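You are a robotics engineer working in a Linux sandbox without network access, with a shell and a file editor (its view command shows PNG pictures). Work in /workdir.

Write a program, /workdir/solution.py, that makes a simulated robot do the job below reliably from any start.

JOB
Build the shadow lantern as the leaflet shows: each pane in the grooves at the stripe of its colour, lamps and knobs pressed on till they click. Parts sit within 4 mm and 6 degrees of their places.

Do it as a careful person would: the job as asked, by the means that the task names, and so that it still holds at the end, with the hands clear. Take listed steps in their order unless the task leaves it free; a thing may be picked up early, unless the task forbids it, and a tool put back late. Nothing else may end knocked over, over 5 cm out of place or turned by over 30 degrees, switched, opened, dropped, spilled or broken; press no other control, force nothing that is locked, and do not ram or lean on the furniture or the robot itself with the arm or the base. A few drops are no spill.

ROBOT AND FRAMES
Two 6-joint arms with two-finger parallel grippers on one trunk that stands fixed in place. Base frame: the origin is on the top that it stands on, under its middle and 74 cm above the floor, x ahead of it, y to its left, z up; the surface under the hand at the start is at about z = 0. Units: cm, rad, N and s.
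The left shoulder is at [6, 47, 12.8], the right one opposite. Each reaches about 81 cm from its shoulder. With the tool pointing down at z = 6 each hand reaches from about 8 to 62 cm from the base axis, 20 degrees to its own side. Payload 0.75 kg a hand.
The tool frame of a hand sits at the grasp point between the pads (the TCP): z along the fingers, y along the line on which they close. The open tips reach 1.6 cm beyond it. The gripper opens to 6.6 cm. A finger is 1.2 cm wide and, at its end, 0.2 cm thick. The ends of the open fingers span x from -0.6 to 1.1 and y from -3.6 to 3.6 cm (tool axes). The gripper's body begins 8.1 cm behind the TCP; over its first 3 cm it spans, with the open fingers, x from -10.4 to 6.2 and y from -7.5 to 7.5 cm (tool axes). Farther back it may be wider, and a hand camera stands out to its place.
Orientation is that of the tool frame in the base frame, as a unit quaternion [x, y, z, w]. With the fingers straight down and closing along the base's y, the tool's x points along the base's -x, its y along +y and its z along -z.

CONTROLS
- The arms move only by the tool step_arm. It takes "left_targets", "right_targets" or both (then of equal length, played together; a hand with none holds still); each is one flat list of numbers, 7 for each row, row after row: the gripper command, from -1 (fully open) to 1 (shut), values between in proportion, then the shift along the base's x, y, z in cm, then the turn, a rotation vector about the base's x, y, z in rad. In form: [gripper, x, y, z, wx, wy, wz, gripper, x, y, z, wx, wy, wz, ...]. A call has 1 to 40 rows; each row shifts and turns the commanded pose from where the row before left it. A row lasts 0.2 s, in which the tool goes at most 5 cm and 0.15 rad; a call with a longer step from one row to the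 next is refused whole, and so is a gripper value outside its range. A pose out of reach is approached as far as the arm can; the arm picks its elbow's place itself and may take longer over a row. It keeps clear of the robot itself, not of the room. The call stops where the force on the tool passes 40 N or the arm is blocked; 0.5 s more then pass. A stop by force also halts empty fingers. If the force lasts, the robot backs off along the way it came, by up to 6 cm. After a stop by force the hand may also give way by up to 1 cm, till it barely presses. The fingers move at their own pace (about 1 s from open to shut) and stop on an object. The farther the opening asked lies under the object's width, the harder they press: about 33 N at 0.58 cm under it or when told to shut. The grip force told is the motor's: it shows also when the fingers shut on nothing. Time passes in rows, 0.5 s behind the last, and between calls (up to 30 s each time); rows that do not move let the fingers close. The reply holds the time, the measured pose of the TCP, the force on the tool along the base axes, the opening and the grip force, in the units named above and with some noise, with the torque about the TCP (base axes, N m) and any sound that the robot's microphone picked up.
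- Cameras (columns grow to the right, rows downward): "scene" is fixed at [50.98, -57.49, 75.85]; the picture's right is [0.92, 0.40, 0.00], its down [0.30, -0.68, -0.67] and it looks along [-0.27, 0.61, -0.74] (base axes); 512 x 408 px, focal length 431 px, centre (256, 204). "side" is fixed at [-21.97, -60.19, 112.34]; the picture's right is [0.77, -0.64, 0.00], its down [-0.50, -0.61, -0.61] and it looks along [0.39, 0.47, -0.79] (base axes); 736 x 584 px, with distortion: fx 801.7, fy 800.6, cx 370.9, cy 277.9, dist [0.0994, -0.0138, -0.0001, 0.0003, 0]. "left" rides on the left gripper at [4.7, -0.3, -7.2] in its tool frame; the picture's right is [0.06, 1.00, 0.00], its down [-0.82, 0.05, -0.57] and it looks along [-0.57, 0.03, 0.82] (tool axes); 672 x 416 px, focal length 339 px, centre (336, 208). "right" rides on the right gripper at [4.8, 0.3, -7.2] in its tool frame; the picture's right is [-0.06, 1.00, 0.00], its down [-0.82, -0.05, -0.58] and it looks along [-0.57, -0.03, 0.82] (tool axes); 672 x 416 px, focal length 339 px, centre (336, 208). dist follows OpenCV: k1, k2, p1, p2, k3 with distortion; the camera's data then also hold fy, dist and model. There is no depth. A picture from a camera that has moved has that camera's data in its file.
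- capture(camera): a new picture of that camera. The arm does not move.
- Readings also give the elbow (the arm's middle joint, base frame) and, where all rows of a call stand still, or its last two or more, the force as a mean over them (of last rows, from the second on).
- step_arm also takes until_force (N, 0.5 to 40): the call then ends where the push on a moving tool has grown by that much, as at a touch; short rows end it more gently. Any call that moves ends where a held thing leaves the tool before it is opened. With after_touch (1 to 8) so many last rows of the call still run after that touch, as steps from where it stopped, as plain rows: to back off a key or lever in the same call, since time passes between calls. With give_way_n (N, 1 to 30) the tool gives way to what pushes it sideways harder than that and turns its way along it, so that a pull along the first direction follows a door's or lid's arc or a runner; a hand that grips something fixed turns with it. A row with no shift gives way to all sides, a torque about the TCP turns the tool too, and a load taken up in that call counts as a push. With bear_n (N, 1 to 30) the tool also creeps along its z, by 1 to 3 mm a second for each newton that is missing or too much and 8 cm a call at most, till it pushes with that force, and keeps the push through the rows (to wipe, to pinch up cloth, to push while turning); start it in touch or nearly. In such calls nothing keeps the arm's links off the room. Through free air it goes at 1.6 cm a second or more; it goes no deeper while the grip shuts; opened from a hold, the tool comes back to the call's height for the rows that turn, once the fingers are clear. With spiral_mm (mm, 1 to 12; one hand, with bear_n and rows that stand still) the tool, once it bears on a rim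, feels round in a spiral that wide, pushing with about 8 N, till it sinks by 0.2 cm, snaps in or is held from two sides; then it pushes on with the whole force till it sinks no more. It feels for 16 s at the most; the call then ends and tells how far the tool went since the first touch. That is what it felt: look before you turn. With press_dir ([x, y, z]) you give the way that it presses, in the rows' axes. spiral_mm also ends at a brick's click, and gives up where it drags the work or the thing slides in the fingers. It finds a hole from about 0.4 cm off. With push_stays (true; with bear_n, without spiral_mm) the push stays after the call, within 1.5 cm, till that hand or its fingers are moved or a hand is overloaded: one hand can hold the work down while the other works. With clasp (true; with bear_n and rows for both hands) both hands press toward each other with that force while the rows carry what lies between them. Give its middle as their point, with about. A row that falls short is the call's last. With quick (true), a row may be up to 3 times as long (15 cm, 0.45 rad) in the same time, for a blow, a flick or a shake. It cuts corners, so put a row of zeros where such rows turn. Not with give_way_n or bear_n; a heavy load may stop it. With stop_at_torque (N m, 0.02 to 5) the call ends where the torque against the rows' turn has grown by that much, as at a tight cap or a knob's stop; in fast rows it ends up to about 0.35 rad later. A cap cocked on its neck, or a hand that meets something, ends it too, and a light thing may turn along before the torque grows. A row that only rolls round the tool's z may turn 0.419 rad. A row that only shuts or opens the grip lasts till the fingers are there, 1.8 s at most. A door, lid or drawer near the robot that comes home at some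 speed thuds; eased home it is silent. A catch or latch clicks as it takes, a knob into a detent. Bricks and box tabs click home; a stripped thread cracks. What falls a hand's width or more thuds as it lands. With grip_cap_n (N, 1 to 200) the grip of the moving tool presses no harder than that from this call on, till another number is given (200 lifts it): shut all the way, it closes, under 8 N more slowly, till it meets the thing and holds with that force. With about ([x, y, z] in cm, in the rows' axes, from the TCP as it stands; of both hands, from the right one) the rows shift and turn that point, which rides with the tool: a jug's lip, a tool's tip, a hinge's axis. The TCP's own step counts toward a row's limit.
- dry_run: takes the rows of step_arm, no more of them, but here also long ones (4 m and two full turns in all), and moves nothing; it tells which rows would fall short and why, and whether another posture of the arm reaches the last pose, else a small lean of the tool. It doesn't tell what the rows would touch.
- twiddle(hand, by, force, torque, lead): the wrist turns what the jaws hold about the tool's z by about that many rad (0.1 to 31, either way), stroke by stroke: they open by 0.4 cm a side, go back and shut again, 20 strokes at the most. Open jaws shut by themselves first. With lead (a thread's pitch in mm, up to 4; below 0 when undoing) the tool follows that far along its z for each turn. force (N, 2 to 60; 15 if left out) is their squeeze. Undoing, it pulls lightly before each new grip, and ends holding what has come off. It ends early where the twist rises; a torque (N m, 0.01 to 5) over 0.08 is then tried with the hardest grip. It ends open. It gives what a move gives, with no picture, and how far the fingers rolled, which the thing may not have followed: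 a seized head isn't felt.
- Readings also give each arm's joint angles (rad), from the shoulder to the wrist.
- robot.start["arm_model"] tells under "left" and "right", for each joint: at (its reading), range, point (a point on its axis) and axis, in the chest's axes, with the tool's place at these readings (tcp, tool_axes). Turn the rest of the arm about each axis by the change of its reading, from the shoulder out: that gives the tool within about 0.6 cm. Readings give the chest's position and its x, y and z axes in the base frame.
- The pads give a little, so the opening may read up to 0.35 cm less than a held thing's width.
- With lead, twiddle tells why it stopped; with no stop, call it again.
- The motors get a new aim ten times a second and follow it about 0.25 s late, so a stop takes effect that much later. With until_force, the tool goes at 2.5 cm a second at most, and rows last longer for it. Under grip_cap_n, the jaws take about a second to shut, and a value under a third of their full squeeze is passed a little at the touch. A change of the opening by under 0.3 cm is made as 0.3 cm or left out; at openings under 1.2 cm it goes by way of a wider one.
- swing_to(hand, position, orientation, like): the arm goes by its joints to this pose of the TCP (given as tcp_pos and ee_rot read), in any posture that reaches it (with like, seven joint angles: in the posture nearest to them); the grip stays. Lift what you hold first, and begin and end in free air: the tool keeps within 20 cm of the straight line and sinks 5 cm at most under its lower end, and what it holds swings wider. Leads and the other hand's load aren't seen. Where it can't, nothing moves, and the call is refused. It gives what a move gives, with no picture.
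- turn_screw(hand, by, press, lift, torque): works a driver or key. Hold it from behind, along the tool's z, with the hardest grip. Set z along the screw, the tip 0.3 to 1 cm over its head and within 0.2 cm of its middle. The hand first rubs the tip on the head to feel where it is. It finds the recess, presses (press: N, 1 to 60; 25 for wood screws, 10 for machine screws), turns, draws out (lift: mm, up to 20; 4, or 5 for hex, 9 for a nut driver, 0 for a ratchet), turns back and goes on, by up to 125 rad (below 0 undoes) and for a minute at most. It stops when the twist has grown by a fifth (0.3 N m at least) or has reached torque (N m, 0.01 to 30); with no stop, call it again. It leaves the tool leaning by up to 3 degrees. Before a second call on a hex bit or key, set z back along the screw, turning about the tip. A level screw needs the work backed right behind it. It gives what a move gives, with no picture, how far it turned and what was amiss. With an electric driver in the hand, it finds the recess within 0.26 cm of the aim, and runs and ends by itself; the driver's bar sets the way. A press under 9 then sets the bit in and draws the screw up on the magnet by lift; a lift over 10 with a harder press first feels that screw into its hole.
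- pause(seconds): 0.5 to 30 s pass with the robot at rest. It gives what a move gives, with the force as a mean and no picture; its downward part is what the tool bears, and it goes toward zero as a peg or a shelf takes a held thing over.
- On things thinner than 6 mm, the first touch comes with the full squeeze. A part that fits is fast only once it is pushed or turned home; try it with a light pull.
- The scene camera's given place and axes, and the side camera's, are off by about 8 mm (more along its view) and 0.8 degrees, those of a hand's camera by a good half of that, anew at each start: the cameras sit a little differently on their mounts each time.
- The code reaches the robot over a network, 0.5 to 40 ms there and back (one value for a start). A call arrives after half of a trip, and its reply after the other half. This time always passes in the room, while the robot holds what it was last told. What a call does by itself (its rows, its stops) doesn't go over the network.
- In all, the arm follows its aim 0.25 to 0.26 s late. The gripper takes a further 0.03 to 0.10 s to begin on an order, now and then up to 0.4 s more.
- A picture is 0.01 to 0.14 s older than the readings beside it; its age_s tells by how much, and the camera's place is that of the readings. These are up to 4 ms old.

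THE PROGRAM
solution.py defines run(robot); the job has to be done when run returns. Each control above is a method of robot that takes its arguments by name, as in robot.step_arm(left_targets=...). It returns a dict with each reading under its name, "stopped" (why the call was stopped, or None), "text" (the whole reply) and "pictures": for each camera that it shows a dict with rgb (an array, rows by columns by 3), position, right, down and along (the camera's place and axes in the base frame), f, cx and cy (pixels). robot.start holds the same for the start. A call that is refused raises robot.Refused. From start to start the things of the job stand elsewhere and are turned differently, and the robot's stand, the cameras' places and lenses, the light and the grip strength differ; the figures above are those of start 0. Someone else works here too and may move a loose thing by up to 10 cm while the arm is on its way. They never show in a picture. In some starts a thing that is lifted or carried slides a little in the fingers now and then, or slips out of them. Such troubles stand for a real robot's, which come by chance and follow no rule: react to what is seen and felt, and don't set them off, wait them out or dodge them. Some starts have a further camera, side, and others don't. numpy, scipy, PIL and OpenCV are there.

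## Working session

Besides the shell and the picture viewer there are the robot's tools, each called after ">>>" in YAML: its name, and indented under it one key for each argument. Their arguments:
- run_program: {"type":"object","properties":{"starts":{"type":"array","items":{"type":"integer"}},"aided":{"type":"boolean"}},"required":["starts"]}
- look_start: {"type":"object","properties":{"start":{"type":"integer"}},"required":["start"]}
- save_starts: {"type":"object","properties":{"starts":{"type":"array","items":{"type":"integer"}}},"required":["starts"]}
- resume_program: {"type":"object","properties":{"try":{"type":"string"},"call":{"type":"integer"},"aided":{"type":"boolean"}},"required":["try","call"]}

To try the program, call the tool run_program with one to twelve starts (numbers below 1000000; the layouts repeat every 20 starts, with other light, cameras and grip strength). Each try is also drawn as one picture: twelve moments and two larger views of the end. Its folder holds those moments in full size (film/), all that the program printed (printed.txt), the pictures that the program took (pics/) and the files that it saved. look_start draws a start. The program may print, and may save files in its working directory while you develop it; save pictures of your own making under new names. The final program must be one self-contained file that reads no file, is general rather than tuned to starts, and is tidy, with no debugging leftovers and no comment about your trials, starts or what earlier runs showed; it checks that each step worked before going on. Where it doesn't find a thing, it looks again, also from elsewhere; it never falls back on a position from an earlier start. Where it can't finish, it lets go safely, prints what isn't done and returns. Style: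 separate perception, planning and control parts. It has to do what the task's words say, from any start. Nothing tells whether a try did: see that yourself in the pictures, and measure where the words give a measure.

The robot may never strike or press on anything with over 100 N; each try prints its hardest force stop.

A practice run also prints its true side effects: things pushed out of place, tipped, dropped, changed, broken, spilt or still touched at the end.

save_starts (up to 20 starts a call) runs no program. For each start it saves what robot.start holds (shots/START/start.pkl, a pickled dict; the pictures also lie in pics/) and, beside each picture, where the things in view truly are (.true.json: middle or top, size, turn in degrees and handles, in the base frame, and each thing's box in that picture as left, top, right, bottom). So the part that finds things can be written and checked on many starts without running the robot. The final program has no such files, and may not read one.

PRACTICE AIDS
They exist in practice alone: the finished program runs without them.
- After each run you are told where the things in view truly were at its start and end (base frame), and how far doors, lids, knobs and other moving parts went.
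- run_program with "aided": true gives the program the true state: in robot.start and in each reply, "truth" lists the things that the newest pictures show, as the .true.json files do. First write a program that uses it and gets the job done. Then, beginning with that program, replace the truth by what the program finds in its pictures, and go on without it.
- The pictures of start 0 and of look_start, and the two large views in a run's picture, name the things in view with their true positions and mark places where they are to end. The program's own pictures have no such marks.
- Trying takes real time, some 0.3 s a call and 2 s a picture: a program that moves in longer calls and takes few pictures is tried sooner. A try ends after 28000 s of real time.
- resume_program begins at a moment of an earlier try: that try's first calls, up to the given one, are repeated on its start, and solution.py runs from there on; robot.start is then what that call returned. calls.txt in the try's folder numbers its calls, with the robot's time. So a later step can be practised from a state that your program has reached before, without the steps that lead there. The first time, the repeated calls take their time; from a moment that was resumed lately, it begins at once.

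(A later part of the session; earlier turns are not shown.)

```bash
cd /workdir && cat src/d_fitting.py src/e_kit.py src/f_arm.py
```

```text
# ======================================================================================
# Perception 3: one joint belief about all poses, corrected by the edges in pictures
# ======================================================================================

class Pose:
    """A link in a chain of rigid transforms."""

    def __init__(self, T):
        self.T = self.mean = T


def composed(chain):
    T = np.eye(4)
    for pose in chain:
        T = T @ pose.T
    return T


def spread(shift, rise, lean, turn):
    """Standard deviations for a pose whose z is upright: cm, cm, degrees, degrees."""
    return np.array([shift, shift, rise, lean * DEG, lean * DEG, turn * DEG])


class Belief:
    """The uncertain poses, with the joint covariance of their twists."""

    def __init__(self):
        self.poses, self.cov = [], np.zeros((0, 0))

    def _span(self, pose):
        return 6 * self.poses.index(pose) + np.arange(6)

    def add(self, T, deviations):
        self.poses.append(Pose(T))
        self.cov = np.pad(self.cov, (0, 6))
        self.loosen(self.poses[-1], deviations)
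        return self.poses[-1]

    def drop(self, pose):
        if pose in self.poses:
            span = self._span(pose)
            self.cov = np.delete(np.delete(self.cov, span, 0), span, 1)
            self.poses.remove(pose)

    def loosen(self, pose, deviations):
        span = self._span(pose)
        self.cov[span, span] += np.square(deviations)

    def sensitivity(self, viewer, chain):
        """How a chain's end moves against a viewer's, in its own axes, with all the twists."""
        result = np.zeros((6, len(self.cov)))
        from_world = inverse(composed(chain))
        for poses, sign in ((chain, 1), (viewer, -1)):
            T = from_world
            for pose in poses:
                T = T @ pose.T
                if pose in self.poses:
                    result[:, self._span(pose)] += sign * adjoint(T)
        return result

    def try_out(self, twists):
        for pose, twist in zip(self.poses, np.reshape(twists, (-1, 6))):
            pose.T = nudged(pose.mean, twist)

    def revert(self):
        for pose in self.poses:
            pose.T = pose.mean

    def accept(self, fit):
        self.try_out(fit.twists)
        self.cov = self.informed(fit.information)
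        for pose in self.poses:
            pose.mean = pose.T

    def informed(self, information):
        cov = np.linalg.solve(np.eye(len(self.cov)) + self.cov @ information, self.cov)
        return (cov + cov.T) / 2


class Item:
    """A shape at the end of a chain of poses. It is fitted, or it only hides others."""

    def __init__(self, shape, chain, fitted=True, margin=0.1, owner=None):
        self.shape, self.chain, self.fitted, self.margin, self.owner = shape, tuple(chain), fitted, margin, owner

    @property
    def T(self):
        return composed(self.chain)


class Shot:
    """A picture, the chain of poses that leads to its camera, and the items it may show."""

    def __init__(self, picture, chain, items=()):
        self.rgb = None
        if "rgb" in picture:
            self.rgb = np.asarray(picture["rgb"], np.float32)
            self.log = np.log(cv2.GaussianBlur(self.rgb, (0, 0), 1.3) + 14)
        self.focal, self.centre = picture["f"], np.array([picture["cx"], picture["cy"]]) - 0.5
        self.size = 2 * self.centre + 1
        self.chain, self.items = tuple(chain), list(items)
        self.freeze()

    def freeze(self):
        """Notes where the camera and the items are by the present poses."""
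        self.T = composed(self.chain)
        self.placed = {item: inverse(self.T) @ item.T for item in self.items}

    def pixels(self, seen):
        return seen[..., :2] / np.maximum(seen[..., 2:], 1e-3) * self.focal + self.centre

    def project(self, points):
        return self.pixels(apply(inverse(self.T), points))

    def inside(self, pixels, border=3):
        return ((pixels > border) & (pixels < self.size - 1 - border)).all(-1)

    def hidden(self, seen, owner=None):
        """Which of these points, in the camera's frame, lie behind some item."""
        result, ways = np.zeros(len(seen), bool), unit(seen)
        for item, T in self.placed.items():
            low, high = item.shape.hull.low.min(0), item.shape.hull.high.max(0)
            middle, bound = apply(T, (low + high) / 2), np.linalg.norm(high - low) / 2 + item.margin
            near = np.flatnonzero(~result & (middle @ middle - (ways @ middle) ** 2 < bound ** 2))
            rays, eye = seen[near] @ T[:3, :3], -T[:3, 3] @ T[:3, :3]
            for solid in item.shape.solids if len(near) else ():
                planes = solid.planes
                room = (-0.05 if item is owner else item.margin) - planes[:, 3] - planes[:, :3] @ eye
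                speed = rays @ planes[:, :3].T + 1e-12
                when = room / speed
                enter = np.where(speed < 0, when, 0).max(1)
                result[near[enter < np.where(speed > 0, when, 1).min(1).clip(max=1)]] = True
        return result


def sample(image, points):
    points = np.asarray(points, np.float32)
    return cv2.remap(image, points[..., 0], points[..., 1], cv2.INTER_LINEAR, borderMode=cv2.BORDER_REPLICATE)


class Contour:
    """The visible edge points of one item in one shot, and where the picture has them."""

    BIAS = np.array([0.35, 0.15, 0.15])  # px, common to all points: across the edges, rightward, downward

    def __init__(self, shot, item, gap=3.5, framed=True):
        self.shot, self.item = shot, item
        T = shot.placed[item]
        rows, shown = item.shape.outline(inverse(T)[:3, 3])
        seen = apply(T, rows[:, :3])
        pixel = shot.pixels(seen)
        along, inward = (shot.pixels(seen + 0.01 * rows[:, k:k + 3] @ T[:3, :3].T) - pixel for k in (3, 6))
        length = np.linalg.norm(along, axis=1) * 100 * rows[:, 10]
        index = np.flatnonzero(shown & (seen[:, 2] > 2) & (shot.inside(pixel) | (not framed)))
        index = index[np.diff(np.cumsum(np.minimum(length[index], gap)) // gap, prepend=0) > 0]
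        self.index = index = index[~shot.hidden(seen[index], item)]
        self.points, self.kind = rows[index, :3], rows[index, 9].astype(int)
        self.pixel, self.along = pixel[index], unit(along[index])
        normal = self.along[:, ::-1] * (1, -1)
        self.normal = normal * np.sign((normal * inward[index]).sum(1, keepdims=True) + 1e-12)
        self.target, self.quality = self.pixel, np.zeros(len(index))

    def __len__(self):
        return len(self.index)

    def contrast(self, inner, outer):
        """How well the log colours on both sides suit each point's kind, from -1 to 1."""
        change = inner - outer
        signed = (change @ CONTRASTS[self.kind][:, :, None])[..., 0]
        signed[self.kind == ANY] = 2 * np.linalg.norm(change[self.kind == ANY], axis=-1)
        return np.tanh(signed * 1.5)

    def support(self, at, span):
        """The contrast found with the points at these pixels, given as points x trials x 2."""
        normal = span * self.normal[:, None]
        return self.contrast(sample(self.shot.log, at + normal), sample(self.shot.log, at - normal))

    def match(self, reach):
        """Finds the best edge across each point, within about reach pixels."""
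        steps = np.arange(-np.ceil(reach) - 4, np.ceil(reach) + 5)
        across = self.pixel[:, None] + steps[:, None] * self.normal[:, None]
        colour = sum(sample(self.shot.rgb, across + k * self.along[:, None]) for k in (-1.5, -0.5, 0.5, 1.5)) / 4
        slope = np.linalg.norm(colour[:, 2:] - colour[:, :-2], axis=2) / 2
        before, peak, after = slope[:, :-2], slope[:, 1:-1], slope[:, 2:]
        log = np.log(colour + 14)
        quality = self.contrast(log[:, 3:-1] + log[:, 4:], log[:, 1:-3] + log[:, :-4]).clip(0)
        quality *= (peak >= before) & (peak > after)
        quality *= np.clip((peak - 2) / 5, 0, 1)
        place = steps[2:-2] + 0.5 * (before - after) / np.minimum(before - 2 * peak + after, -1e-6)
        best = (quality * np.sqrt(peak) * np.exp(-np.minimum((place / reach) ** 2, 30))).argmax(1)
        rows = np.arange(len(best))
        self.quality = quality[rows, best]
        self.target = self.pixel + (place[rows, best] * (self.quality > 0))[:, None] * self.normal

    def flow(self):
        """The derivatives of the points' pixels by the item's twist."""
        T = self.shot.placed[self.item]
        seen = apply(T, self.points)
        lens = np.zeros((len(seen), 2, 3))
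        lens[:, 0, 0] = lens[:, 1, 1] = 1
        lens[:, :, 2] = -seen[:, :2] / seen[:, 2:]
        lens = lens @ T[:3, :3] * (self.shot.focal / seen[:, 2, None, None])
        return np.concatenate([lens, np.cross(self.points[:, None], lens)], 2)

    def misses(self):
        return ((self.target - self.shot.pixels(apply(self.shot.placed[self.item], self.points))) * self.normal).sum(1)

    def evidence(self, weight):
        """The information on the item's twist and the pull on it, less what a bias would explain."""
        slope = np.c_[np.einsum("nj,njk->nk", self.normal, self.flow()), np.ones(len(self)), self.normal]
        both = slope.T @ (weight[:, None] * np.c_[slope, self.misses()])
        both = both[:6] - both[:6, 6:9] @ np.linalg.solve(both[6:, 6:9] + np.diag(self.BIAS ** -2), both[6:])
        return both[:, :6], both[:, 9]

    def hits(self):
        """For each point, how surely the picture has its edge where the fit puts it."""
        return np.minimum(self.quality * 2, 1) * (np.abs(self.misses()) < 1.4)


def contours_of(shots, gap=3.5):
    for shot in shots:
        shot.freeze()
    found = [Contour(shot, item, gap) for shot in shots for item in shot.items if item.fitted]
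    return [contour for contour in found if len(contour) > 3]


class Fit:
    """Finds the twists that lay the items' edges on those in the shots; the belief stays as it is."""

    def __init__(self, belief, shots, reaches=(6, 3.5, 2, 1.5), twists=None):
        self.twists = np.zeros(len(belief.cov)) if twists is None else twists
        belief.try_out(self.twists)
        for reach in reaches:
            self.contours = contours_of(shots)
            links = [belief.sensitivity(c.shot.chain, c.item.chain) for c in self.contours]
            for contour in self.contours:
                contour.match(reach)
            for scale in (reach, reach / 2, max(reach / 3, 0.6)):
                self._step(belief, links, scale)
                for shot in shots:
                    shot.freeze()
        self.hits = [contour.hits() for contour in self.contours]
        self.score = sum(hits.sum() for hits in self.hits) - self.strain
        belief.revert()

    def _step(self, belief, links, scale):
        count = len(self.twists)
        self.information, pull = np.zeros((count, count)), np.zeros(count)
        for contour, link in zip(self.contours, links):
            weight = contour.quality / (1 + (contour.misses() / scale) ** 2) ** 1.5 / max(scale, 0.8) ** 2
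            information, push = contour.evidence(weight)
            self.information += link.T @ information @ link
            pull += link.T @ push
        force = np.linalg.solve(np.eye(count) + self.information @ belief.cov, pull + self.information @ self.twists)
        self.twists = belief.cov @ force
        self.strain = force @ self.twists
        belief.try_out(self.twists)

    def share(self, *owners):
        """The share of these owners' visible edge points that were found, and their count."""
        hits = np.concatenate([[]] + [h for c, h in zip(self.contours, self.hits) if c.item.owner in owners])
        return (hits.mean() if len(hits) else 0.0), len(hits)


def search(belief, shots, keep=3, twists=None, cov=None):
    """Like Fit, but first sweeps the poses over all that the belief allows."""
    twists = np.zeros(len(belief.cov)) if twists is None else twists
    belief.try_out(twists)
    contours = contours_of(shots, gap=8)
    if not contours:
        return Fit(belief, shots, (1.5,), twists)
    values, vectors = np.linalg.eigh(belief.cov if cov is None else cov)
    root = vectors * np.sqrt(values.clip(0))
    flows = [c.flow() @ (belief.sensitivity(c.shot.chain, c.item.chain) @ root) for c in contours]
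    across = np.concatenate([np.einsum("nj,njk->nk", c.normal, flow) for c, flow in zip(contours, flows)])
    _, sizes, ways = np.linalg.svd(across / np.sqrt(len(across)), full_matrices=False)
    sizes, ways = sizes[:4], ways[:4]
    pitch = 2.2
    while np.prod(2 * (3 * sizes // pitch) + 1) > 9000:
        pitch *= 1.1
    grid = [np.arange(-(3 * size // pitch), 3 * size // pitch + 1) * pitch / max(size, 1e-6) for size in sizes]
    trials = np.array(list(itertools.product(*grid)))
    trials = trials[np.linalg.norm(trials, axis=1) < 3.3]
    support = -0.5 * np.square(trials).sum(1)
    for contour, flow in zip(contours, flows):
        at = contour.pixel[:, None] + (flow @ ways.T @ trials.T).transpose(0, 2, 1)
        support += (contour.support(at, max(2, pitch * 0.7)) * contour.shot.inside(at, 0)).sum(0)
    fits = []
    while len(fits) < keep and np.isfinite(support.max()):
        k = support.argmax()
        fits.append(Fit(belief, shots, (max(5, pitch * 1.5), 3), twists + root @ (ways.T @ trials[k])))
        taken = np.linalg.norm((trials - trials[k]) * sizes, axis=1) < 2.2 * pitch
        support[taken | (support < 0.7 * support[k])] = -np.inf
    return Fit(belief, shots, (3, 2, 1.5), max(fits, key=lambda fit: fit.score).twists)


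def sweep(shots, shape, level, period, area, pitch):
    """Where in the area an upright shape may stand, by the shots' edges: (x, y, yaw), the best first."""
    reach = np.linalg.norm(shape.corners[:, :2], axis=1).max()
    yaws = np.linspace(0, period, int(period * reach / pitch / 1.3) + 1, endpoint=False)
    tile = int(8 / pitch)
    xs, ys = (low + pitch * np.arange(-((low - high) // (pitch * tile)) * tile) for low, high in area)
    votes, counts = np.zeros((2, len(xs), len(ys), len(yaws)))
    for shot in shots:
        shot.freeze()
        rows, columns = np.mgrid[0:shot.size[1]:4, 0:shot.size[0]:4]
        rays = np.dstack([(np.dstack([columns, rows]) - shot.centre) / shot.focal, np.ones(rows.shape)])
        clear = ~shot.hidden(rays.reshape(-1, 3) * 14).reshape(rows.shape)
        clear = np.pad(clear[1:-1, 1:-1], 1).astype(np.float32)
        alone = copy.copy(shot)
        for i, j in itertools.product(range(0, len(xs), tile), range(0, len(ys), tile)):
            spots = np.array(list(itertools.product(xs[i:i + tile], ys[j:j + tile], [level])))
            middle = spots.mean(0)
            depth = apply(inverse(shot.T), middle)[2]
            if not 8 < depth < 60 or not shot.inside(shot.project(middle), -(4 + reach / 2) * shot.focal / depth):
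                continue
            shifts = ((spots - middle) @ shot.T[:3, :3]).astype(np.float32)
            for k, yaw in enumerate(yaws):
                item = Item(shape, [Pose(upright(*middle, yaw))])
                alone.items = [item]
                alone.freeze()
                contour = Contour(alone, item, max(0.25, reach / 6) * shot.focal / depth, framed=False)
                if len(contour) < 4:
                    continue
                at = shot.pixels(apply(alone.placed[item], contour.points).astype(np.float32)[:, None] + shifts)
                shown = sample(clear, at / 4)
                support = contour.support(at, max(2.0, 0.7 * pitch * shot.focal / depth))
                votes[i:i + tile, j:j + tile, k] += (support * shown).mean(0).reshape(tile, tile)
                counts[i:i + tile, j:j + tile, k] += shown.mean(0).reshape(tile, tile)
    score = votes / (counts + 0.6)
    for _ in range(12):
        i, j, k = np.unravel_index(score.argmax(), score.shape)
        if score[i, j, k] < 0.15:
            return
        yield xs[i], ys[j], yaws[k], score[i, j, k]
        near = np.hypot(*np.meshgrid(xs - xs[i], ys - ys[j], indexing="ij")) < max(1.0, reach / 4)
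        score[near[:, :, None] & (np.abs(wrapped(yaws - yaws[k], period or 1)) < 15 * DEG)] = 0


# ======================================================================================
# The kit: how each kind of part rests, is held and is seated
# ======================================================================================

TRAY = 0.4
DECK = 2.22
CORNER = 4.91
SHOULDER = 13.1


@dataclass(eq=False)
class Kind:
    name: str
    shape: Shape
    hand: str
    period: float        # the turn that leaves it the same; 0 for a round part
    rest: float          # the height of its foot as the kit comes
    lift: float = 0      # how far it must rise to come free
    width: float = 0     # between the pads
    pinches: tuple = ()  # (x, y, z, azimuth) of the points where it may be held
    tip: float = 0       # the height of the point that finds the seat
    entry: float = 0     # how far over its seat it first meets the rim
    clear: float = 0     # how far over its seat it may come in from the side
    squeeze: float = 200
    press: float = 0     # the most that its click may take, in N
    host: object = None  # the kind of part that it is set on, if not the base
    span: float = 0      # from its axis to the points that must find the seat

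    @property
    def opening(self):
        return min(OPEN, self.width + 1.6)

    @property
    def release(self):
        return min(OPEN, self.width + 1.0)

    @property
    def gauge(self):
        """Turns a twist of the part into errors in cm that matter at its seat."""
        sway = adjoint(rigid(None, -self.tip * UP))
        return np.diag([1, 1, 0.3, 1.0, 1.0, self.span]) @ sway


BASE = Kind("base", base_shape(), "right", np.pi, 0)
LAMP = Kind("lamp", lamp_shape(), "right", 0, TRAY, 2.0, 1.4, ((0, 0, 1.6, 0),), 0, 1.2, 2.6, press=25)
SPINDLE = Kind("spindle", spindle_shape(), "right", 0, 0.7, 3.2, 1.2, ((0, 0, 9.4, 0),), 0, 1.8, 6.5)
DRUM = Kind("drum", drum_shape(), "right", 0, TRAY, 2.0, 5.8, ((0, 0, 5.2, 0),), 6.0, 2.2, 9.6, squeeze=8, host=SPINDLE)
WHEEL = Kind("vane wheel", wheel_shape(), "right", 0, 1.2, 2.0, 5.5, ((0, 0, 0.6, 0),), 0, 1.2, 2.6, squeeze=8, host=SPINDLE)
POST = Kind("post", post_shape(), "left", np.pi / 2, 0.7, 3.2, 1.76, ((0, 0, 11.2, 0), (0, 0, 11.9, 0)), 0, 1.8, 3.3, span=0.9)
PANE_PINCHES = tuple((0, y, 9.6, np.pi / 2) for y in (0, 1.5, -1.5))
RED_PANE = Kind("red pane", pane_shape(RED), "right", np.pi, 0.7, 3.4, 0.3, PANE_PINCHES, 0, 10.9, 14.0, span=4.3, host=POST)
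YELLOW_PANE = replace(RED_PANE, name="yellow pane", shape=pane_shape(YELLOW))
FRAME = Kind("top frame", frame_shape(), "left", np.pi / 2, 1.15, 2.5, 2.16,
             ((-4.98, 0, 0.5, np.pi / 2), (4.98, 0, 0.5, np.pi / 2)), 0, 2.2, 3.6, span=6.9, host=POST)
KNOB = Kind("knob", knob_shape(), "left", 0, TRAY, 3.5, 1.7, ((0, 0, 1.35, 0),), 0, 1.4, 2.8, press=25, host=POST)

CORNERS = [(x * CORNER, y * CORNER) for x, y in itertools.product((1, -1), repeat=2)]

# The leaflet's steps in their order: each lists kinds of parts with their seats on the base.
LEAFLET = [
    [(LAMP, upright(x, 0, 2.6)) for x in (1.76, -1.76)],
    [(SPINDLE, upright(z=0.4))],
    [(DRUM, upright(z=5.0))],
    [(WHEEL, upright(z=12.0))],
    [(POST, upright(x, y, 0.4)) for x, y in CORNERS],
    [((YELLOW_PANE, RED_PANE)[k % 2], upright(yaw=k * np.pi / 2) @ upright(CORNER, 0, DECK)) for k in range(4)],
    [(FRAME, upright(z=SHOULDER))],
    [(KNOB, upright(x, y, SHOULDER + 0.8)) for x, y in CORNERS],
]


@dataclass(eq=False)
class Stand:
    """A wooden block that holds parts upright in a row of slots."""
    name: str
    shape: Shape
    hand: str
    period: float
    kinds: tuple
    slots: list

    def filled(self, contrast):
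        return Shape.joined([(self.shape, np.eye(4))] + [(self.kinds[0].shape, slot) for slot in self.slots], contrast)


ROW = (-7.5, -2.5, 2.5, 7.5)
PANE_RACK = Stand("pane rack", block_shape(9, 5.4, 2.2), "right", np.pi, (RED_PANE, YELLOW_PANE), [upright(x, 0, 0.3) for x in ROW])
POST_RACK = Stand("post rack", block_shape(9.77, 1.61, 2.0), "left", np.pi, (POST,), [upright(x, 0, 0.3) for x in ROW])
SPINDLE_BLOCK = Stand("spindle block", block_shape(1.39, 1.39, 2.05), "right", np.pi / 2, (SPINDLE,), [upright(z=0.3)])


# ======================================================================================
# Kinematics: the arm as its motors read it, and as it truly stands
# ======================================================================================

SHOULDERS = {"left": np.array([6, 47, 12.8]), "right": np.array([6, -47, 12.8])}
UPPER_ARM, LOWER_ARM, HAND = np.array([5.955, 0, 30]), 30.0, 19.97
JOINT_LOW = np.array([-2.9, -1.7, 0.5, -2.0, 0.25, -2.9])
JOINT_HIGH = np.array([2.9, 1.17, 2.8, 2.0, 2.1, 2.9])
DOWN = np.diag([-1.0, 1.0, -1.0])
OPEN = 6.6

# How far each link may truly lie from its nominal place, shoulder to tool: cm, then rad.
LINK_ERRORS = np.array([[0.4, 0.3, 0.12, 0.004, 0.01, 0.02], [0.1, 0.05, 0.05, 0.002, 0.02, 0.002],
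                        [0.15, 0.05, 0.1, 0.002, 0.025, 0.002], [0.1, 0.05, 0.1, 0.002, 0.003, 0.05],
                        [0.03, 0.03, 0.03, 0.002, 0.035, 0.002], [0.03, 0.03, 0.03, 0.002, 0.002, 0.04],
                        [0.1, 0.05, 0.1, 0.004, 0.005, 0.002]])
MOUNT_ERROR = np.array([0.4, 0.4, 0.4, 0.008, 0.008, 0.008])
READING_ERROR = np.array([0.02, 0.02, 0.02, 0.0006, 0.0006, 0.0006])
POSE_NOISE, JOINT_NOISE = np.repeat([0.01, 0.001], 3), 0.00055
MIRROR = {"left": np.array([-1, 1, 1, -1, 1, -1]), "right": np.ones(6)}


def links(hand, q):
    return [rigid(None, SHOULDERS[hand]), rigid(rot_z(q[0])), rigid(rot_y(q[1]), rot_y(q[1]) @ UPPER_ARM),
            rigid(rot_y(q[2]), rot_y(q[2]) @ UP * LOWER_ARM), rigid(rot_z(q[3])), rigid(rot_y(q[4])),
            rigid(rot_z(q[5]), HAND * UP)]


def forward(hand, q):
    return np.linalg.multi_dot(links(hand, q))


def backward(hand, T):
    """The joint angles for a pose, with the elbow up; None where it is out of reach."""
    wrist = T[:3, 3] - HAND * T[:3, 2] - SHOULDERS[hand]
    upper, crook = np.linalg.norm(UPPER_ARM), np.arctan2(UPPER_ARM[0], UPPER_ARM[2])
    cosine = (wrist @ wrist - upper ** 2 - LOWER_ARM ** 2) / (2 * upper * LOWER_ARM)
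    if abs(cosine) > 1:
        return None
    bend, swing = np.arccos(cosine), np.arctan2(wrist[1], wrist[0])
    pitch = (np.arctan2(np.hypot(*wrist[:2]), wrist[2]) - crook
             - np.arctan2(LOWER_ARM * np.sin(bend), upper + LOWER_ARM * cosine))
    M = (rot_z(swing) @ rot_y(pitch + bend + crook)).T @ T[:3, :3]
    return np.array([swing, pitch, bend + crook, np.arctan2(M[1, 2], M[0, 2]), np.arccos(np.clip(M[2, 2], -1, 1)),
                     np.arctan2(M[2, 1], -M[2, 0])])


def jacobian(hand, q, point):
    """The motion of a point on the tool (3 rows) and the tool's turn (3 rows) with each joint."""
    frames = list(itertools.accumulate(links(hand, q), np.matmul))
    axes = np.array([frame[:3, k] for frame, k in zip(frames, (2, 1, 1, 2, 1, 2))])
    return np.r_[np.cross(axes, point - np.array([frame[:3, 3] for frame in frames[:6]])).T, axes.T]


def read_pose(reply, hand):
    return rigid(Rotation.from_quat(reply[hand + "_ee_rot"]).as_matrix(), reply[hand + "_tcp_pos"])


def read_joints(reply, hand):
    """The joint angles that best suit both their own rounded readings and the tool's pose."""
    q = np.delete(reply[hand + "_joint angles"], 2) * MIRROR[hand]
    read, nominal = read_pose(reply, hand), forward(hand, q)
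    miss = np.r_[read[:3, 3] - nominal[:3, 3], rotvec(read[:3, :3] @ nominal[:3, :3].T)] / POSE_NOISE
    slope = jacobian(hand, q, nominal[:3, 3]) / POSE_NOISE[:, None]
    return q + np.linalg.solve(slope.T @ slope + np.eye(6) / JOINT_NOISE ** 2, slope.T @ miss)


def camera_pose(picture):
    axes = np.array([picture["right"], picture["down"], picture["along"]]).T
    return rigid(Rotation.from_matrix(axes).as_matrix(), picture["position"])


def tool_turn(azimuth, tilt):
    """The fingers lean from straight down toward the azimuth, with the camera behind them."""
    return rot_z(azimuth) @ rot_y(-tilt) @ DOWN


class Arm:
    """What is known of one arm: its readings, the errors of its links and its camera's mount."""

    def __init__(self, hand, belief, start):
        self.hand, self.belief = hand, belief
        self.errors = [belief.add(np.eye(4), deviations) for deviations in LINK_ERRORS]
        picture = start["pictures"][hand]
        self.lens = {key: picture[key] for key in ("f", "cx", "cy")}
        self.nominal_mount = inverse(read_pose(start, hand)) @ camera_pose(picture)
        self.mount = belief.add(self.nominal_mount, MOUNT_ERROR)
        self.jitters, self.noted = [], None
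        self.read(start)

    def read(self, reply):
        self.q = read_joints(reply, self.hand)
        self.gap = reply[self.hand + "_finger_gap"]
        self.force = np.array(reply[self.hand + "_ft_force"])

    def chain(self, q=None):
        nominal = links(self.hand, self.q if q is None else q)
        return tuple(pose for link, error in zip(nominal, self.errors) for pose in (Pose(link), error))

    def stance(self):
        """The chain for the present readings, with their small error as an uncertain pose."""
        if self.noted is None or np.abs(self.q - self.noted[0]).max() > 0.0025:
            self.jitters.append(self.belief.add(np.eye(4), READING_ERROR))
            if len(self.jitters) > 6:
                self.belief.drop(self.jitters.pop(0))
            self.noted = self.q, self.chain() + (self.jitters[-1],)
        return self.noted[1]

    def pose(self, q=None):
        return composed(self.chain(q))

    def joints_for(self, T):
        """The readings at which the tool truly has this pose; None where it cannot."""
        nominal = shifted(T, 2 * unit(SHOULDERS[self.hand] - T[:3, 3]))
        for _ in range(3):
            q = backward(self.hand, nominal)
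            if q is None:
                return None
            nominal = T @ inverse(self.pose(q)) @ nominal
        q = backward(self.hand, nominal)
        return q if q is not None and (q > JOINT_LOW).all() and (q < JOINT_HIGH).all() else None

    def items(self, chain, own_view):
        fingers = [Item(shape, chain + (Pose(upright(y=side * self.gap / 2)),), False, 0.12, self)
                   for side, shape in FINGERS.items()]
        return fingers if own_view else fingers + [Item(PALM, chain, False, 0.3), Item(FOREARM, chain[:8], False, 0.3)]
```

```bash
cd /workdir && cat src/g_scene.py src/h_planning.py
```

```text
# ======================================================================================
# Perception 4: the scene, and finding things in it
# ======================================================================================

AREAS = {"base": ((10, 42), (-14, 10)), "right": ((7, 47), (-48, -8)), "left": ((7, 47), (-2, 42))}
SEEN = 0.55  # the share of a thing's edges that must be found for it to count as seen


class Thing:
    """Something that stands on the table, sits on another thing or is held by an arm."""

    def __init__(self, kind):
        self.kind, self.parent, self.pose, self.offset = kind, None, None, None

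    def chain(self, stances=None):
        if isinstance(self.parent, Arm):
            above = stances[self.parent] if stances else self.parent.chain()
        else:
            above = self.parent.chain(stances) if self.parent else ()
        return above + (self.pose, self.offset)

    @property
    def T(self):
        return composed(self.chain())

    @property
    def on_parent(self):
        return self.pose.T @ self.offset.T

    @property
    def middle(self):
        corners = self.kind.shape.corners
        return apply(self.T, (corners.min(0) + corners.max(0)) / 2)

    def hull(self):
        return self.kind.shape.hull.at(self.T)


class Scene:
    """All that is known of the arms and the things."""

    def __init__(self, robot):
        self.robot, self.belief = robot, Belief()
        self.arms = {hand: Arm(hand, self.belief, robot.start) for hand in SHOULDERS}
        self.things, self.base, self.surveyed, self.depth = [], None, False, 36

    def other(self, arm):
        return next(other for other in self.arms.values() if other is not arm)

    def on(self, parent):
        return [thing for thing in self.things if thing.parent is parent]

    def put(self, thing, T, deviations, parent=None, offset=np.eye(4)):
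        """Enters a thing at an uncertain pose on its parent, followed by a fixed offset."""
        self.belief.drop(thing.pose)
        thing.parent, thing.pose, thing.offset = parent, self.belief.add(T, deviations), Pose(offset)
        if thing not in self.things:
            self.things.append(thing)
        return thing

    def forget(self, thing):
        for child in self.on(thing):
            self.forget(child)
        self.belief.drop(thing.pose)
        self.things.remove(thing)

    def photograph(self, arm):
        picture = self.robot.capture(camera=arm.hand)["pictures"][arm.hand]
        arm.q = backward(arm.hand, camera_pose(picture) @ inverse(arm.nominal_mount))
        return self._shot(picture, arm, {each: each.stance() for each in self.arms.values()})

    def imagine(self, arm, q):
        """The shot, without a picture, that an arm would take in some posture."""
        other = self.other(arm)
        return self._shot(arm.lens, arm, {arm: arm.chain(q), other: other.stance()})

    def _shot(self, picture, arm, stances):
        shot = Shot(picture, stances[arm] + (arm.mount,))
        shot.arm, shot.stances = arm, stances
        shot.bodies = [item for each, chain in stances.items() for item in each.items(chain, each is arm)]
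        return shot

    def stage(self, shots, subjects):
        """Fills the shots with all that is known; the subjects (things, or an arm for its fingers) are fitted."""
        for shot in shots:
            shot.items = shot.bodies + [Item(t.kind.shape, t.chain(shot.stances), owner=t) for t in self.things]
            for item in shot.items:
                item.fitted = item.owner in subjects

    def study(self, shots, subjects, method=Fit):
        """Corrects the belief by the subjects that are seen. Gives each one's share of found edges and their count."""
        subjects, found = list(subjects), {}
        while subjects:
            self.stage(shots, subjects)
            fit = method(self.belief, shots)
            found.update({subject: fit.share(subject) for subject in subjects})
            doubtful = [subject for subject in subjects if found[subject][1] and found[subject][0] < SEEN]
            if not doubtful:
                self.belief.accept(fit)
                break
            subjects.remove(min(doubtful, key=found.get))
        return found

    def vacant(self, hull, allowed=0.3):
        return all(hull.distance(thing.hull(), 1) > -allowed for thing in self.things)

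    def find(self, kind, shots, area, count=1, slack=0.5):
        """Looks for free-standing things of a kind and enters those it is sure of."""
        self.stage(shots, ())
        found = []
        for x, y, yaw, _ in sweep(shots, kind.shape, kind.rest, kind.period, area, 0.3 if kind.clear < 3 and 0 < kind.width < 2 else 0.45):
            T = upright(x, y, kind.rest, yaw)
            if len(found) < count and self.vacant(kind.shape.hull.at(T)):
                thing = self.put(Thing(kind), T, spread(slack, 0.06, 0.3, 4 * slack * bool(kind.period)))
                share, points = self.study(shots, [thing], search)[thing]
                print("   ", kind.name, T[:2, 3].round(1), round(_, 2), round(share, 2), points)
                if share >= SEEN and points >= 12:
                    found.append(thing)
                else:
                    self.forget(thing)
        return found

    def find_stand(self, stand, shots, area):
        """Looks for a stand and enters it with the parts in its slots."""
        self.stage(shots, ())
        filled = Kind(stand.name, stand.filled(WARM if len(stand.kinds) > 1 else RED), stand.hand, stand.period, TRAY)
        holder = next(iter(self.find(filled, shots, area)), None)
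        if holder:
            holder.kind = stand
            parts = [self.put(Thing(stand.kinds[0]), slot, spread(0.06, 0.04, 1, 1), holder) for slot in stand.slots]
            for part in parts:
                part.kind = max(stand.kinds, key=lambda kind: self._likeness(part, kind, shots))
            print("      ", [(p.kind.name, np.round(v, 2)) for p, v in self.study(shots, parts).items()])
        return holder

    def _likeness(self, thing, kind, shots):
        thing.kind = kind
        self.stage(shots, [thing])
        return Fit(self.belief, shots, (3, 2)).share(thing)[0]


# ======================================================================================
# Planning: free space, routes, viewpoints and grasps
# ======================================================================================

PINCH = np.array([0.35, 0, 1.0])  # the middle of the pads in the tool's frame
ROOM = 1.6                        # the gap kept on the way
TABLE = Solid(list(itertools.product((-60, 120), (-120, 120), (-20, TRAY))))
TRUNK = Solid(list(itertools.product((-5.5, 5.5), (-5.5, 5.5), (0, 12))))
MAST = Solid([(x + lean, y, z) for x, y in itertools.product((-3.5, 3.5), repeat=2) for lean, z in ((0, 12), (-19, 70))])
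UNSEEN = Solid(list(itertools.product((8, 50), (-48, 42), (0, 16))))


def leaflet_solid(foot):
    """The leaflet leans back from just behind the parts."""
    return Solid([(x, y, z) for y in (-45, 45) for x, z in ((foot, 0), (foot + 14.4, 32), (foot + 30, 32), (foot + 30, 0))])


def finger_hull(gap):
    return Hull.joined([shape.hull.at(upright(y=side * gap / 2)) for side, shape in FINGERS.items()])


class Space:
    """The room that one arm has among the things and the other arm, as they are now."""

    def __init__(self, scene, arm, without=(), alone=False):
        self.arm, other = arm, scene.other(arm)
        standing = [thing for thing in scene.things if not isinstance(thing.parent, Arm) and thing not in without]
        furniture = [TABLE, TRUNK, MAST, leaflet_solid(scene.depth + 2)] + [UNSEEN] * (not scene.surveyed)
        self.fixed = Hull.joined([Hull.of(furniture)] + [thing.hull() for thing in standing])
        self.hand = self._loaded(scene, arm)
        self.other = None if alone else self._body(other, self._loaded(scene, other), other.q)

    @staticmethod
    def _loaded(scene, arm):
        return Hull.joined([finger_hull(arm.gap), PALM.hull] + [t.kind.shape.hull.at(t.on_parent) for t in scene.on(arm)])

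    @staticmethod
    def _body(arm, hand, q):
        chain = arm.chain(q)
        return Hull.joined([hand.at(composed(chain)), FOREARM.hull.at(composed(chain[:8]))])

    def clearance(self, q, hand=None, limit=ROOM):
        body = self._body(self.arm, hand or self.hand, q)
        gap = body.distance(self.fixed, limit)
        return gap if self.other is None else min(gap, body.distance(self.other, limit + 2) - 2)

    def _detours(self, q):
        T = self.arm.pose(q)
        inward = unit((SHOULDERS[self.arm.hand] - T[:3, 3]) * (1, 1, 0))
        poses = [shifted(T, rise * UP + back * inward) for rise, back in ((4, 0), (9, 0), (15, 3), (4, 8), (12, 12), (20, 16))]
        return [q for q in map(self.arm.joints_for, poses) if q is not None]

    def route(self, goal):
        """Postures that lead to the goal with room to spare, by the cheapest way that proves free."""
        start, side = self.arm.q, np.sign(SHOULDERS[self.arm.hand][1])
        hubs = [self.arm.joints_for(rigid(tool_turn(-side * azimuth, 0.4), (x, side * y, z)))
                for x, y, z, azimuth in ((25, 22, 28, 0.9), (30, 35, 27, 0.4), (24, 8, 33, 1.1), (22, 25, 38, 0.9))]
        nodes = [start, goal] + [q for q in self._detours(start) + self._detours(goal) + hubs
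                                 if q is not None and self.clearance(q) >= ROOM]
        ends = [(self.arm.pose(q), self.clearance(q)) for q in (start, goal)]

        def free(a, b):
            count = int(stride(self.arm.hand, a, b) / 1.2) + 1
            for k in sorted(range(1, count), key=lambda k: -(k & -k)):
                q = a + (b - a) * k / count
                T = self.arm.pose(q)
                need = min(gap + 0.2 * np.linalg.norm(T[:3, 3] - end[:3, 3]) for end, gap in ends)
                if self.clearance(q) < min(ROOM, need) - 0.1:
                    return False
            return True

        queue, reached = [(0.0, (0,))], set()
        while queue:
            cost, way = heapq.heappop(queue)
            if way[-1] in reached or len(way) > 1 and not free(nodes[way[-2]], nodes[way[-1]]):
                continue
            if way[-1] == 1:
                return [nodes[k] for k in way[1:]]
            reached.add(way[-1])
            for k in set(range(len(nodes))) - reached:
                heapq.heappush(queue, (cost + 4 + stride(self.arm.hand, nodes[way[-1]], nodes[k]), way + (k,)))
        raise Setback(f"the {self.arm.hand} arm has no free way")


def stride(hand, a, b):
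    """How far the tool goes between two postures, with a turn counted at the hand's length."""
    step = twist_between(forward(hand, a), forward(hand, b))
    return max(np.linalg.norm(step[:3]), 28 * np.linalg.norm(step[3:]), 25 * np.abs(b - a).max())


def bearing(arm, point):
    x, y, _ = point - SHOULDERS[arm.hand]
    return np.arctan2(y, x)


def viewpoint(arm, target, swing, tilt, distance):
    """The posture that shows the target over the fingertips; swing and tilt are in degrees."""
    R = tool_turn(bearing(arm, target) + swing * DEG, tilt * DEG)
    eye = target - distance * R @ rot_y(-22 * DEG) @ UP
    return arm.joints_for(rigid(R, eye - R @ arm.mount.T[:3, 3]))


@dataclass
class Plan:
    arm: Arm
    part: Thing
    turn: float       # about the part's axis: the side from which it is taken
    pinch: np.ndarray  # the pads' middle and the tool's axes, in the part's frame so turned
    seat: np.ndarray   # on the base, turned to suit the arm
    cost: float

    def grasp(self):
        return self.part.T @ upright(yaw=self.turn) @ self.pinch @ rigid(None, -PINCH)


def backed(T, distance):
    """A tool pose drawn back and up."""
    return shifted(T, distance * unit(UP - 1.5 * T[:3, 2]))


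def effort(space, fingers, poses):
    """How awkward these tool poses are: near things, near the end of the reach, or with a twisted wrist."""
    cost = 0
    for T in poses:
        q = space.arm.joints_for(T)
        if q is None:
            return np.inf
        tight, roomy = fingers.at(T).distance(space.fixed, 1.3), space.clearance(q, PALM.hull, 2.2)
        if tight < 0.1 or roomy < 0.7:
            return np.inf
        cost = max(cost, 1.5 * (1.3 - tight) ** 2 + (2.2 - roomy) ** 2 + 6 * max(0, 1 - q[2]) ** 2
                   + 0.4 * q[3] ** 2 + 0.05 * q[5] ** 2)
    return cost


def plans_for(scene, arm, parts, seat):
    """The grasps of one arm that serve both where a part stands and at the seat."""
    kind = parts[0].kind
    turns = np.arange(0, 6.28, kind.period or 20 * DEG)
    spaces = {part: Space(scene, arm, [part], alone=True) for part in parts}
    wide, narrow = finger_hull(kind.opening), finger_hull(kind.release)
    for (rank, (x, y, z, azimuth)), tilt in itertools.product(enumerate(kind.pinches), range(0, 61, 5)):
        pinch = rigid(tool_turn(azimuth, tilt * DEG), (x, y, z))
        holds = [upright(yaw=turn) @ pinch @ rigid(None, -PINCH) for turn in turns]
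        placing = [effort(spaces[parts[0]], narrow, [shifted(T, kind.clear * UP), T, backed(T, 2), backed(T, 5)])
                   for T in scene.base.T @ seat @ holds]
        for part in parts if np.isfinite(min(placing)) else ():
            taking = [effort(spaces[part], wide, [T, backed(T, 3), backed(T, 6), shifted(T, kind.lift * UP)])
                      for T in part.T @ holds]
            cost = min(placing) + min(taking) + (tilt / 45) ** 2 + 0.05 * rank
            if np.isfinite(cost):
                yield Plan(arm, part, turns[np.argmin(taking)], pinch, seat @ upright(yaw=turns[np.argmin(placing)]), cost)


def plan_move(scene, parts, seat):
    plans = [plan for arm in scene.arms.values() for plan in plans_for(scene, arm, parts, seat)]
    if not plans:
        raise Setback(f"no grasp of the {parts[0].kind.name} suits its seat")
    return min(plans, key=lambda plan: plan.cost)


def hosts_of(scene, kind, seat):
    """The seated parts that guide a part to its seat."""
    return [thing for thing in scene.on(scene.base)
            if thing.kind is kind.host and np.linalg.norm((thing.on_parent - seat)[:2, 3]) < kind.span + 1.5]


def mouth(scene, plan):
    """The pose in which the part begins to go in, allowing for the lean of what guides it."""
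    kind, T = plan.part.kind, shifted(plan.seat, plan.part.kind.entry * UP)
    hosts = hosts_of(scene, kind, plan.seat)
    if hosts:
        tops = np.array([apply(host.on_parent, (T[2, 3] + kind.tip - host.on_parent[2, 3]) * UP) for host in hosts]) @ (1, 1j, 0)
        nominal = np.array([nearest_seat(host) for host in hosts]) @ (1, 1j, 0)
        twist = np.angle(np.vdot(nominal - nominal.mean(), tops) + 1e-6)
        T = rigid(rot_z(twist) @ T[:3, :3], (tops.mean().real, tops.mean().imag, T[2, 3]))
    return scene.base.T @ T


def nearest_seat(thing):
    seats = [seat[:3, 3] for step in LEAFLET for kind, seat in step if kind is thing.kind]
    return min(seats, key=lambda seat: np.linalg.norm(seat - thing.on_parent[:3, 3]))


def misgiving(scene, plan, cov):
    """How unsure it is where a held part is against its seat, in cm."""
    chain = plan.part.chain({plan.arm: plan.arm.stance()})
    motions = [plan.part.kind.gauge[:5] @ scene.belief.sensitivity(host.chain(), chain)
               for host in hosts_of(scene, plan.part.kind, plan.seat) or [scene.base]]
    return np.sqrt(np.mean([np.trace(motion @ cov @ motion.T) for motion in motions]))


def best_view(scene, plan, subjects):
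    """The posture from which the other hand's camera would lessen the misgiving most."""
    observer, kind, belief = scene.other(plan.arm), plan.part.kind, scene.belief
    space, target = Space(scene, observer), apply(plan.part.T, kind.tip * UP)
    best = np.inf, None
    for swing, tilt, distance in itertools.product(range(-90, 91, 18), (10, 30, 48), (17, 24)):
        postures = (viewpoint(observer, target, swing, tilt, distance + kind.span / 2 + more) for more in (0, 3))
        q = next((q for q in postures if q is not None and space.clearance(q) >= ROOM), None)
        if q is None:
            continue
        shot = scene.imagine(observer, q)
        scene.stage([shot], subjects)
        information = np.zeros_like(belief.cov)
        for contour in contours_of([shot], gap=7):
            link = belief.sensitivity(shot.chain, contour.item.chain)
            information += link.T @ contour.evidence(np.full(len(contour), 0.8))[0] @ link
        doubt = misgiving(scene, plan, belief.informed(information))
        if doubt < best[0]:
            best = doubt, q
    return best
```

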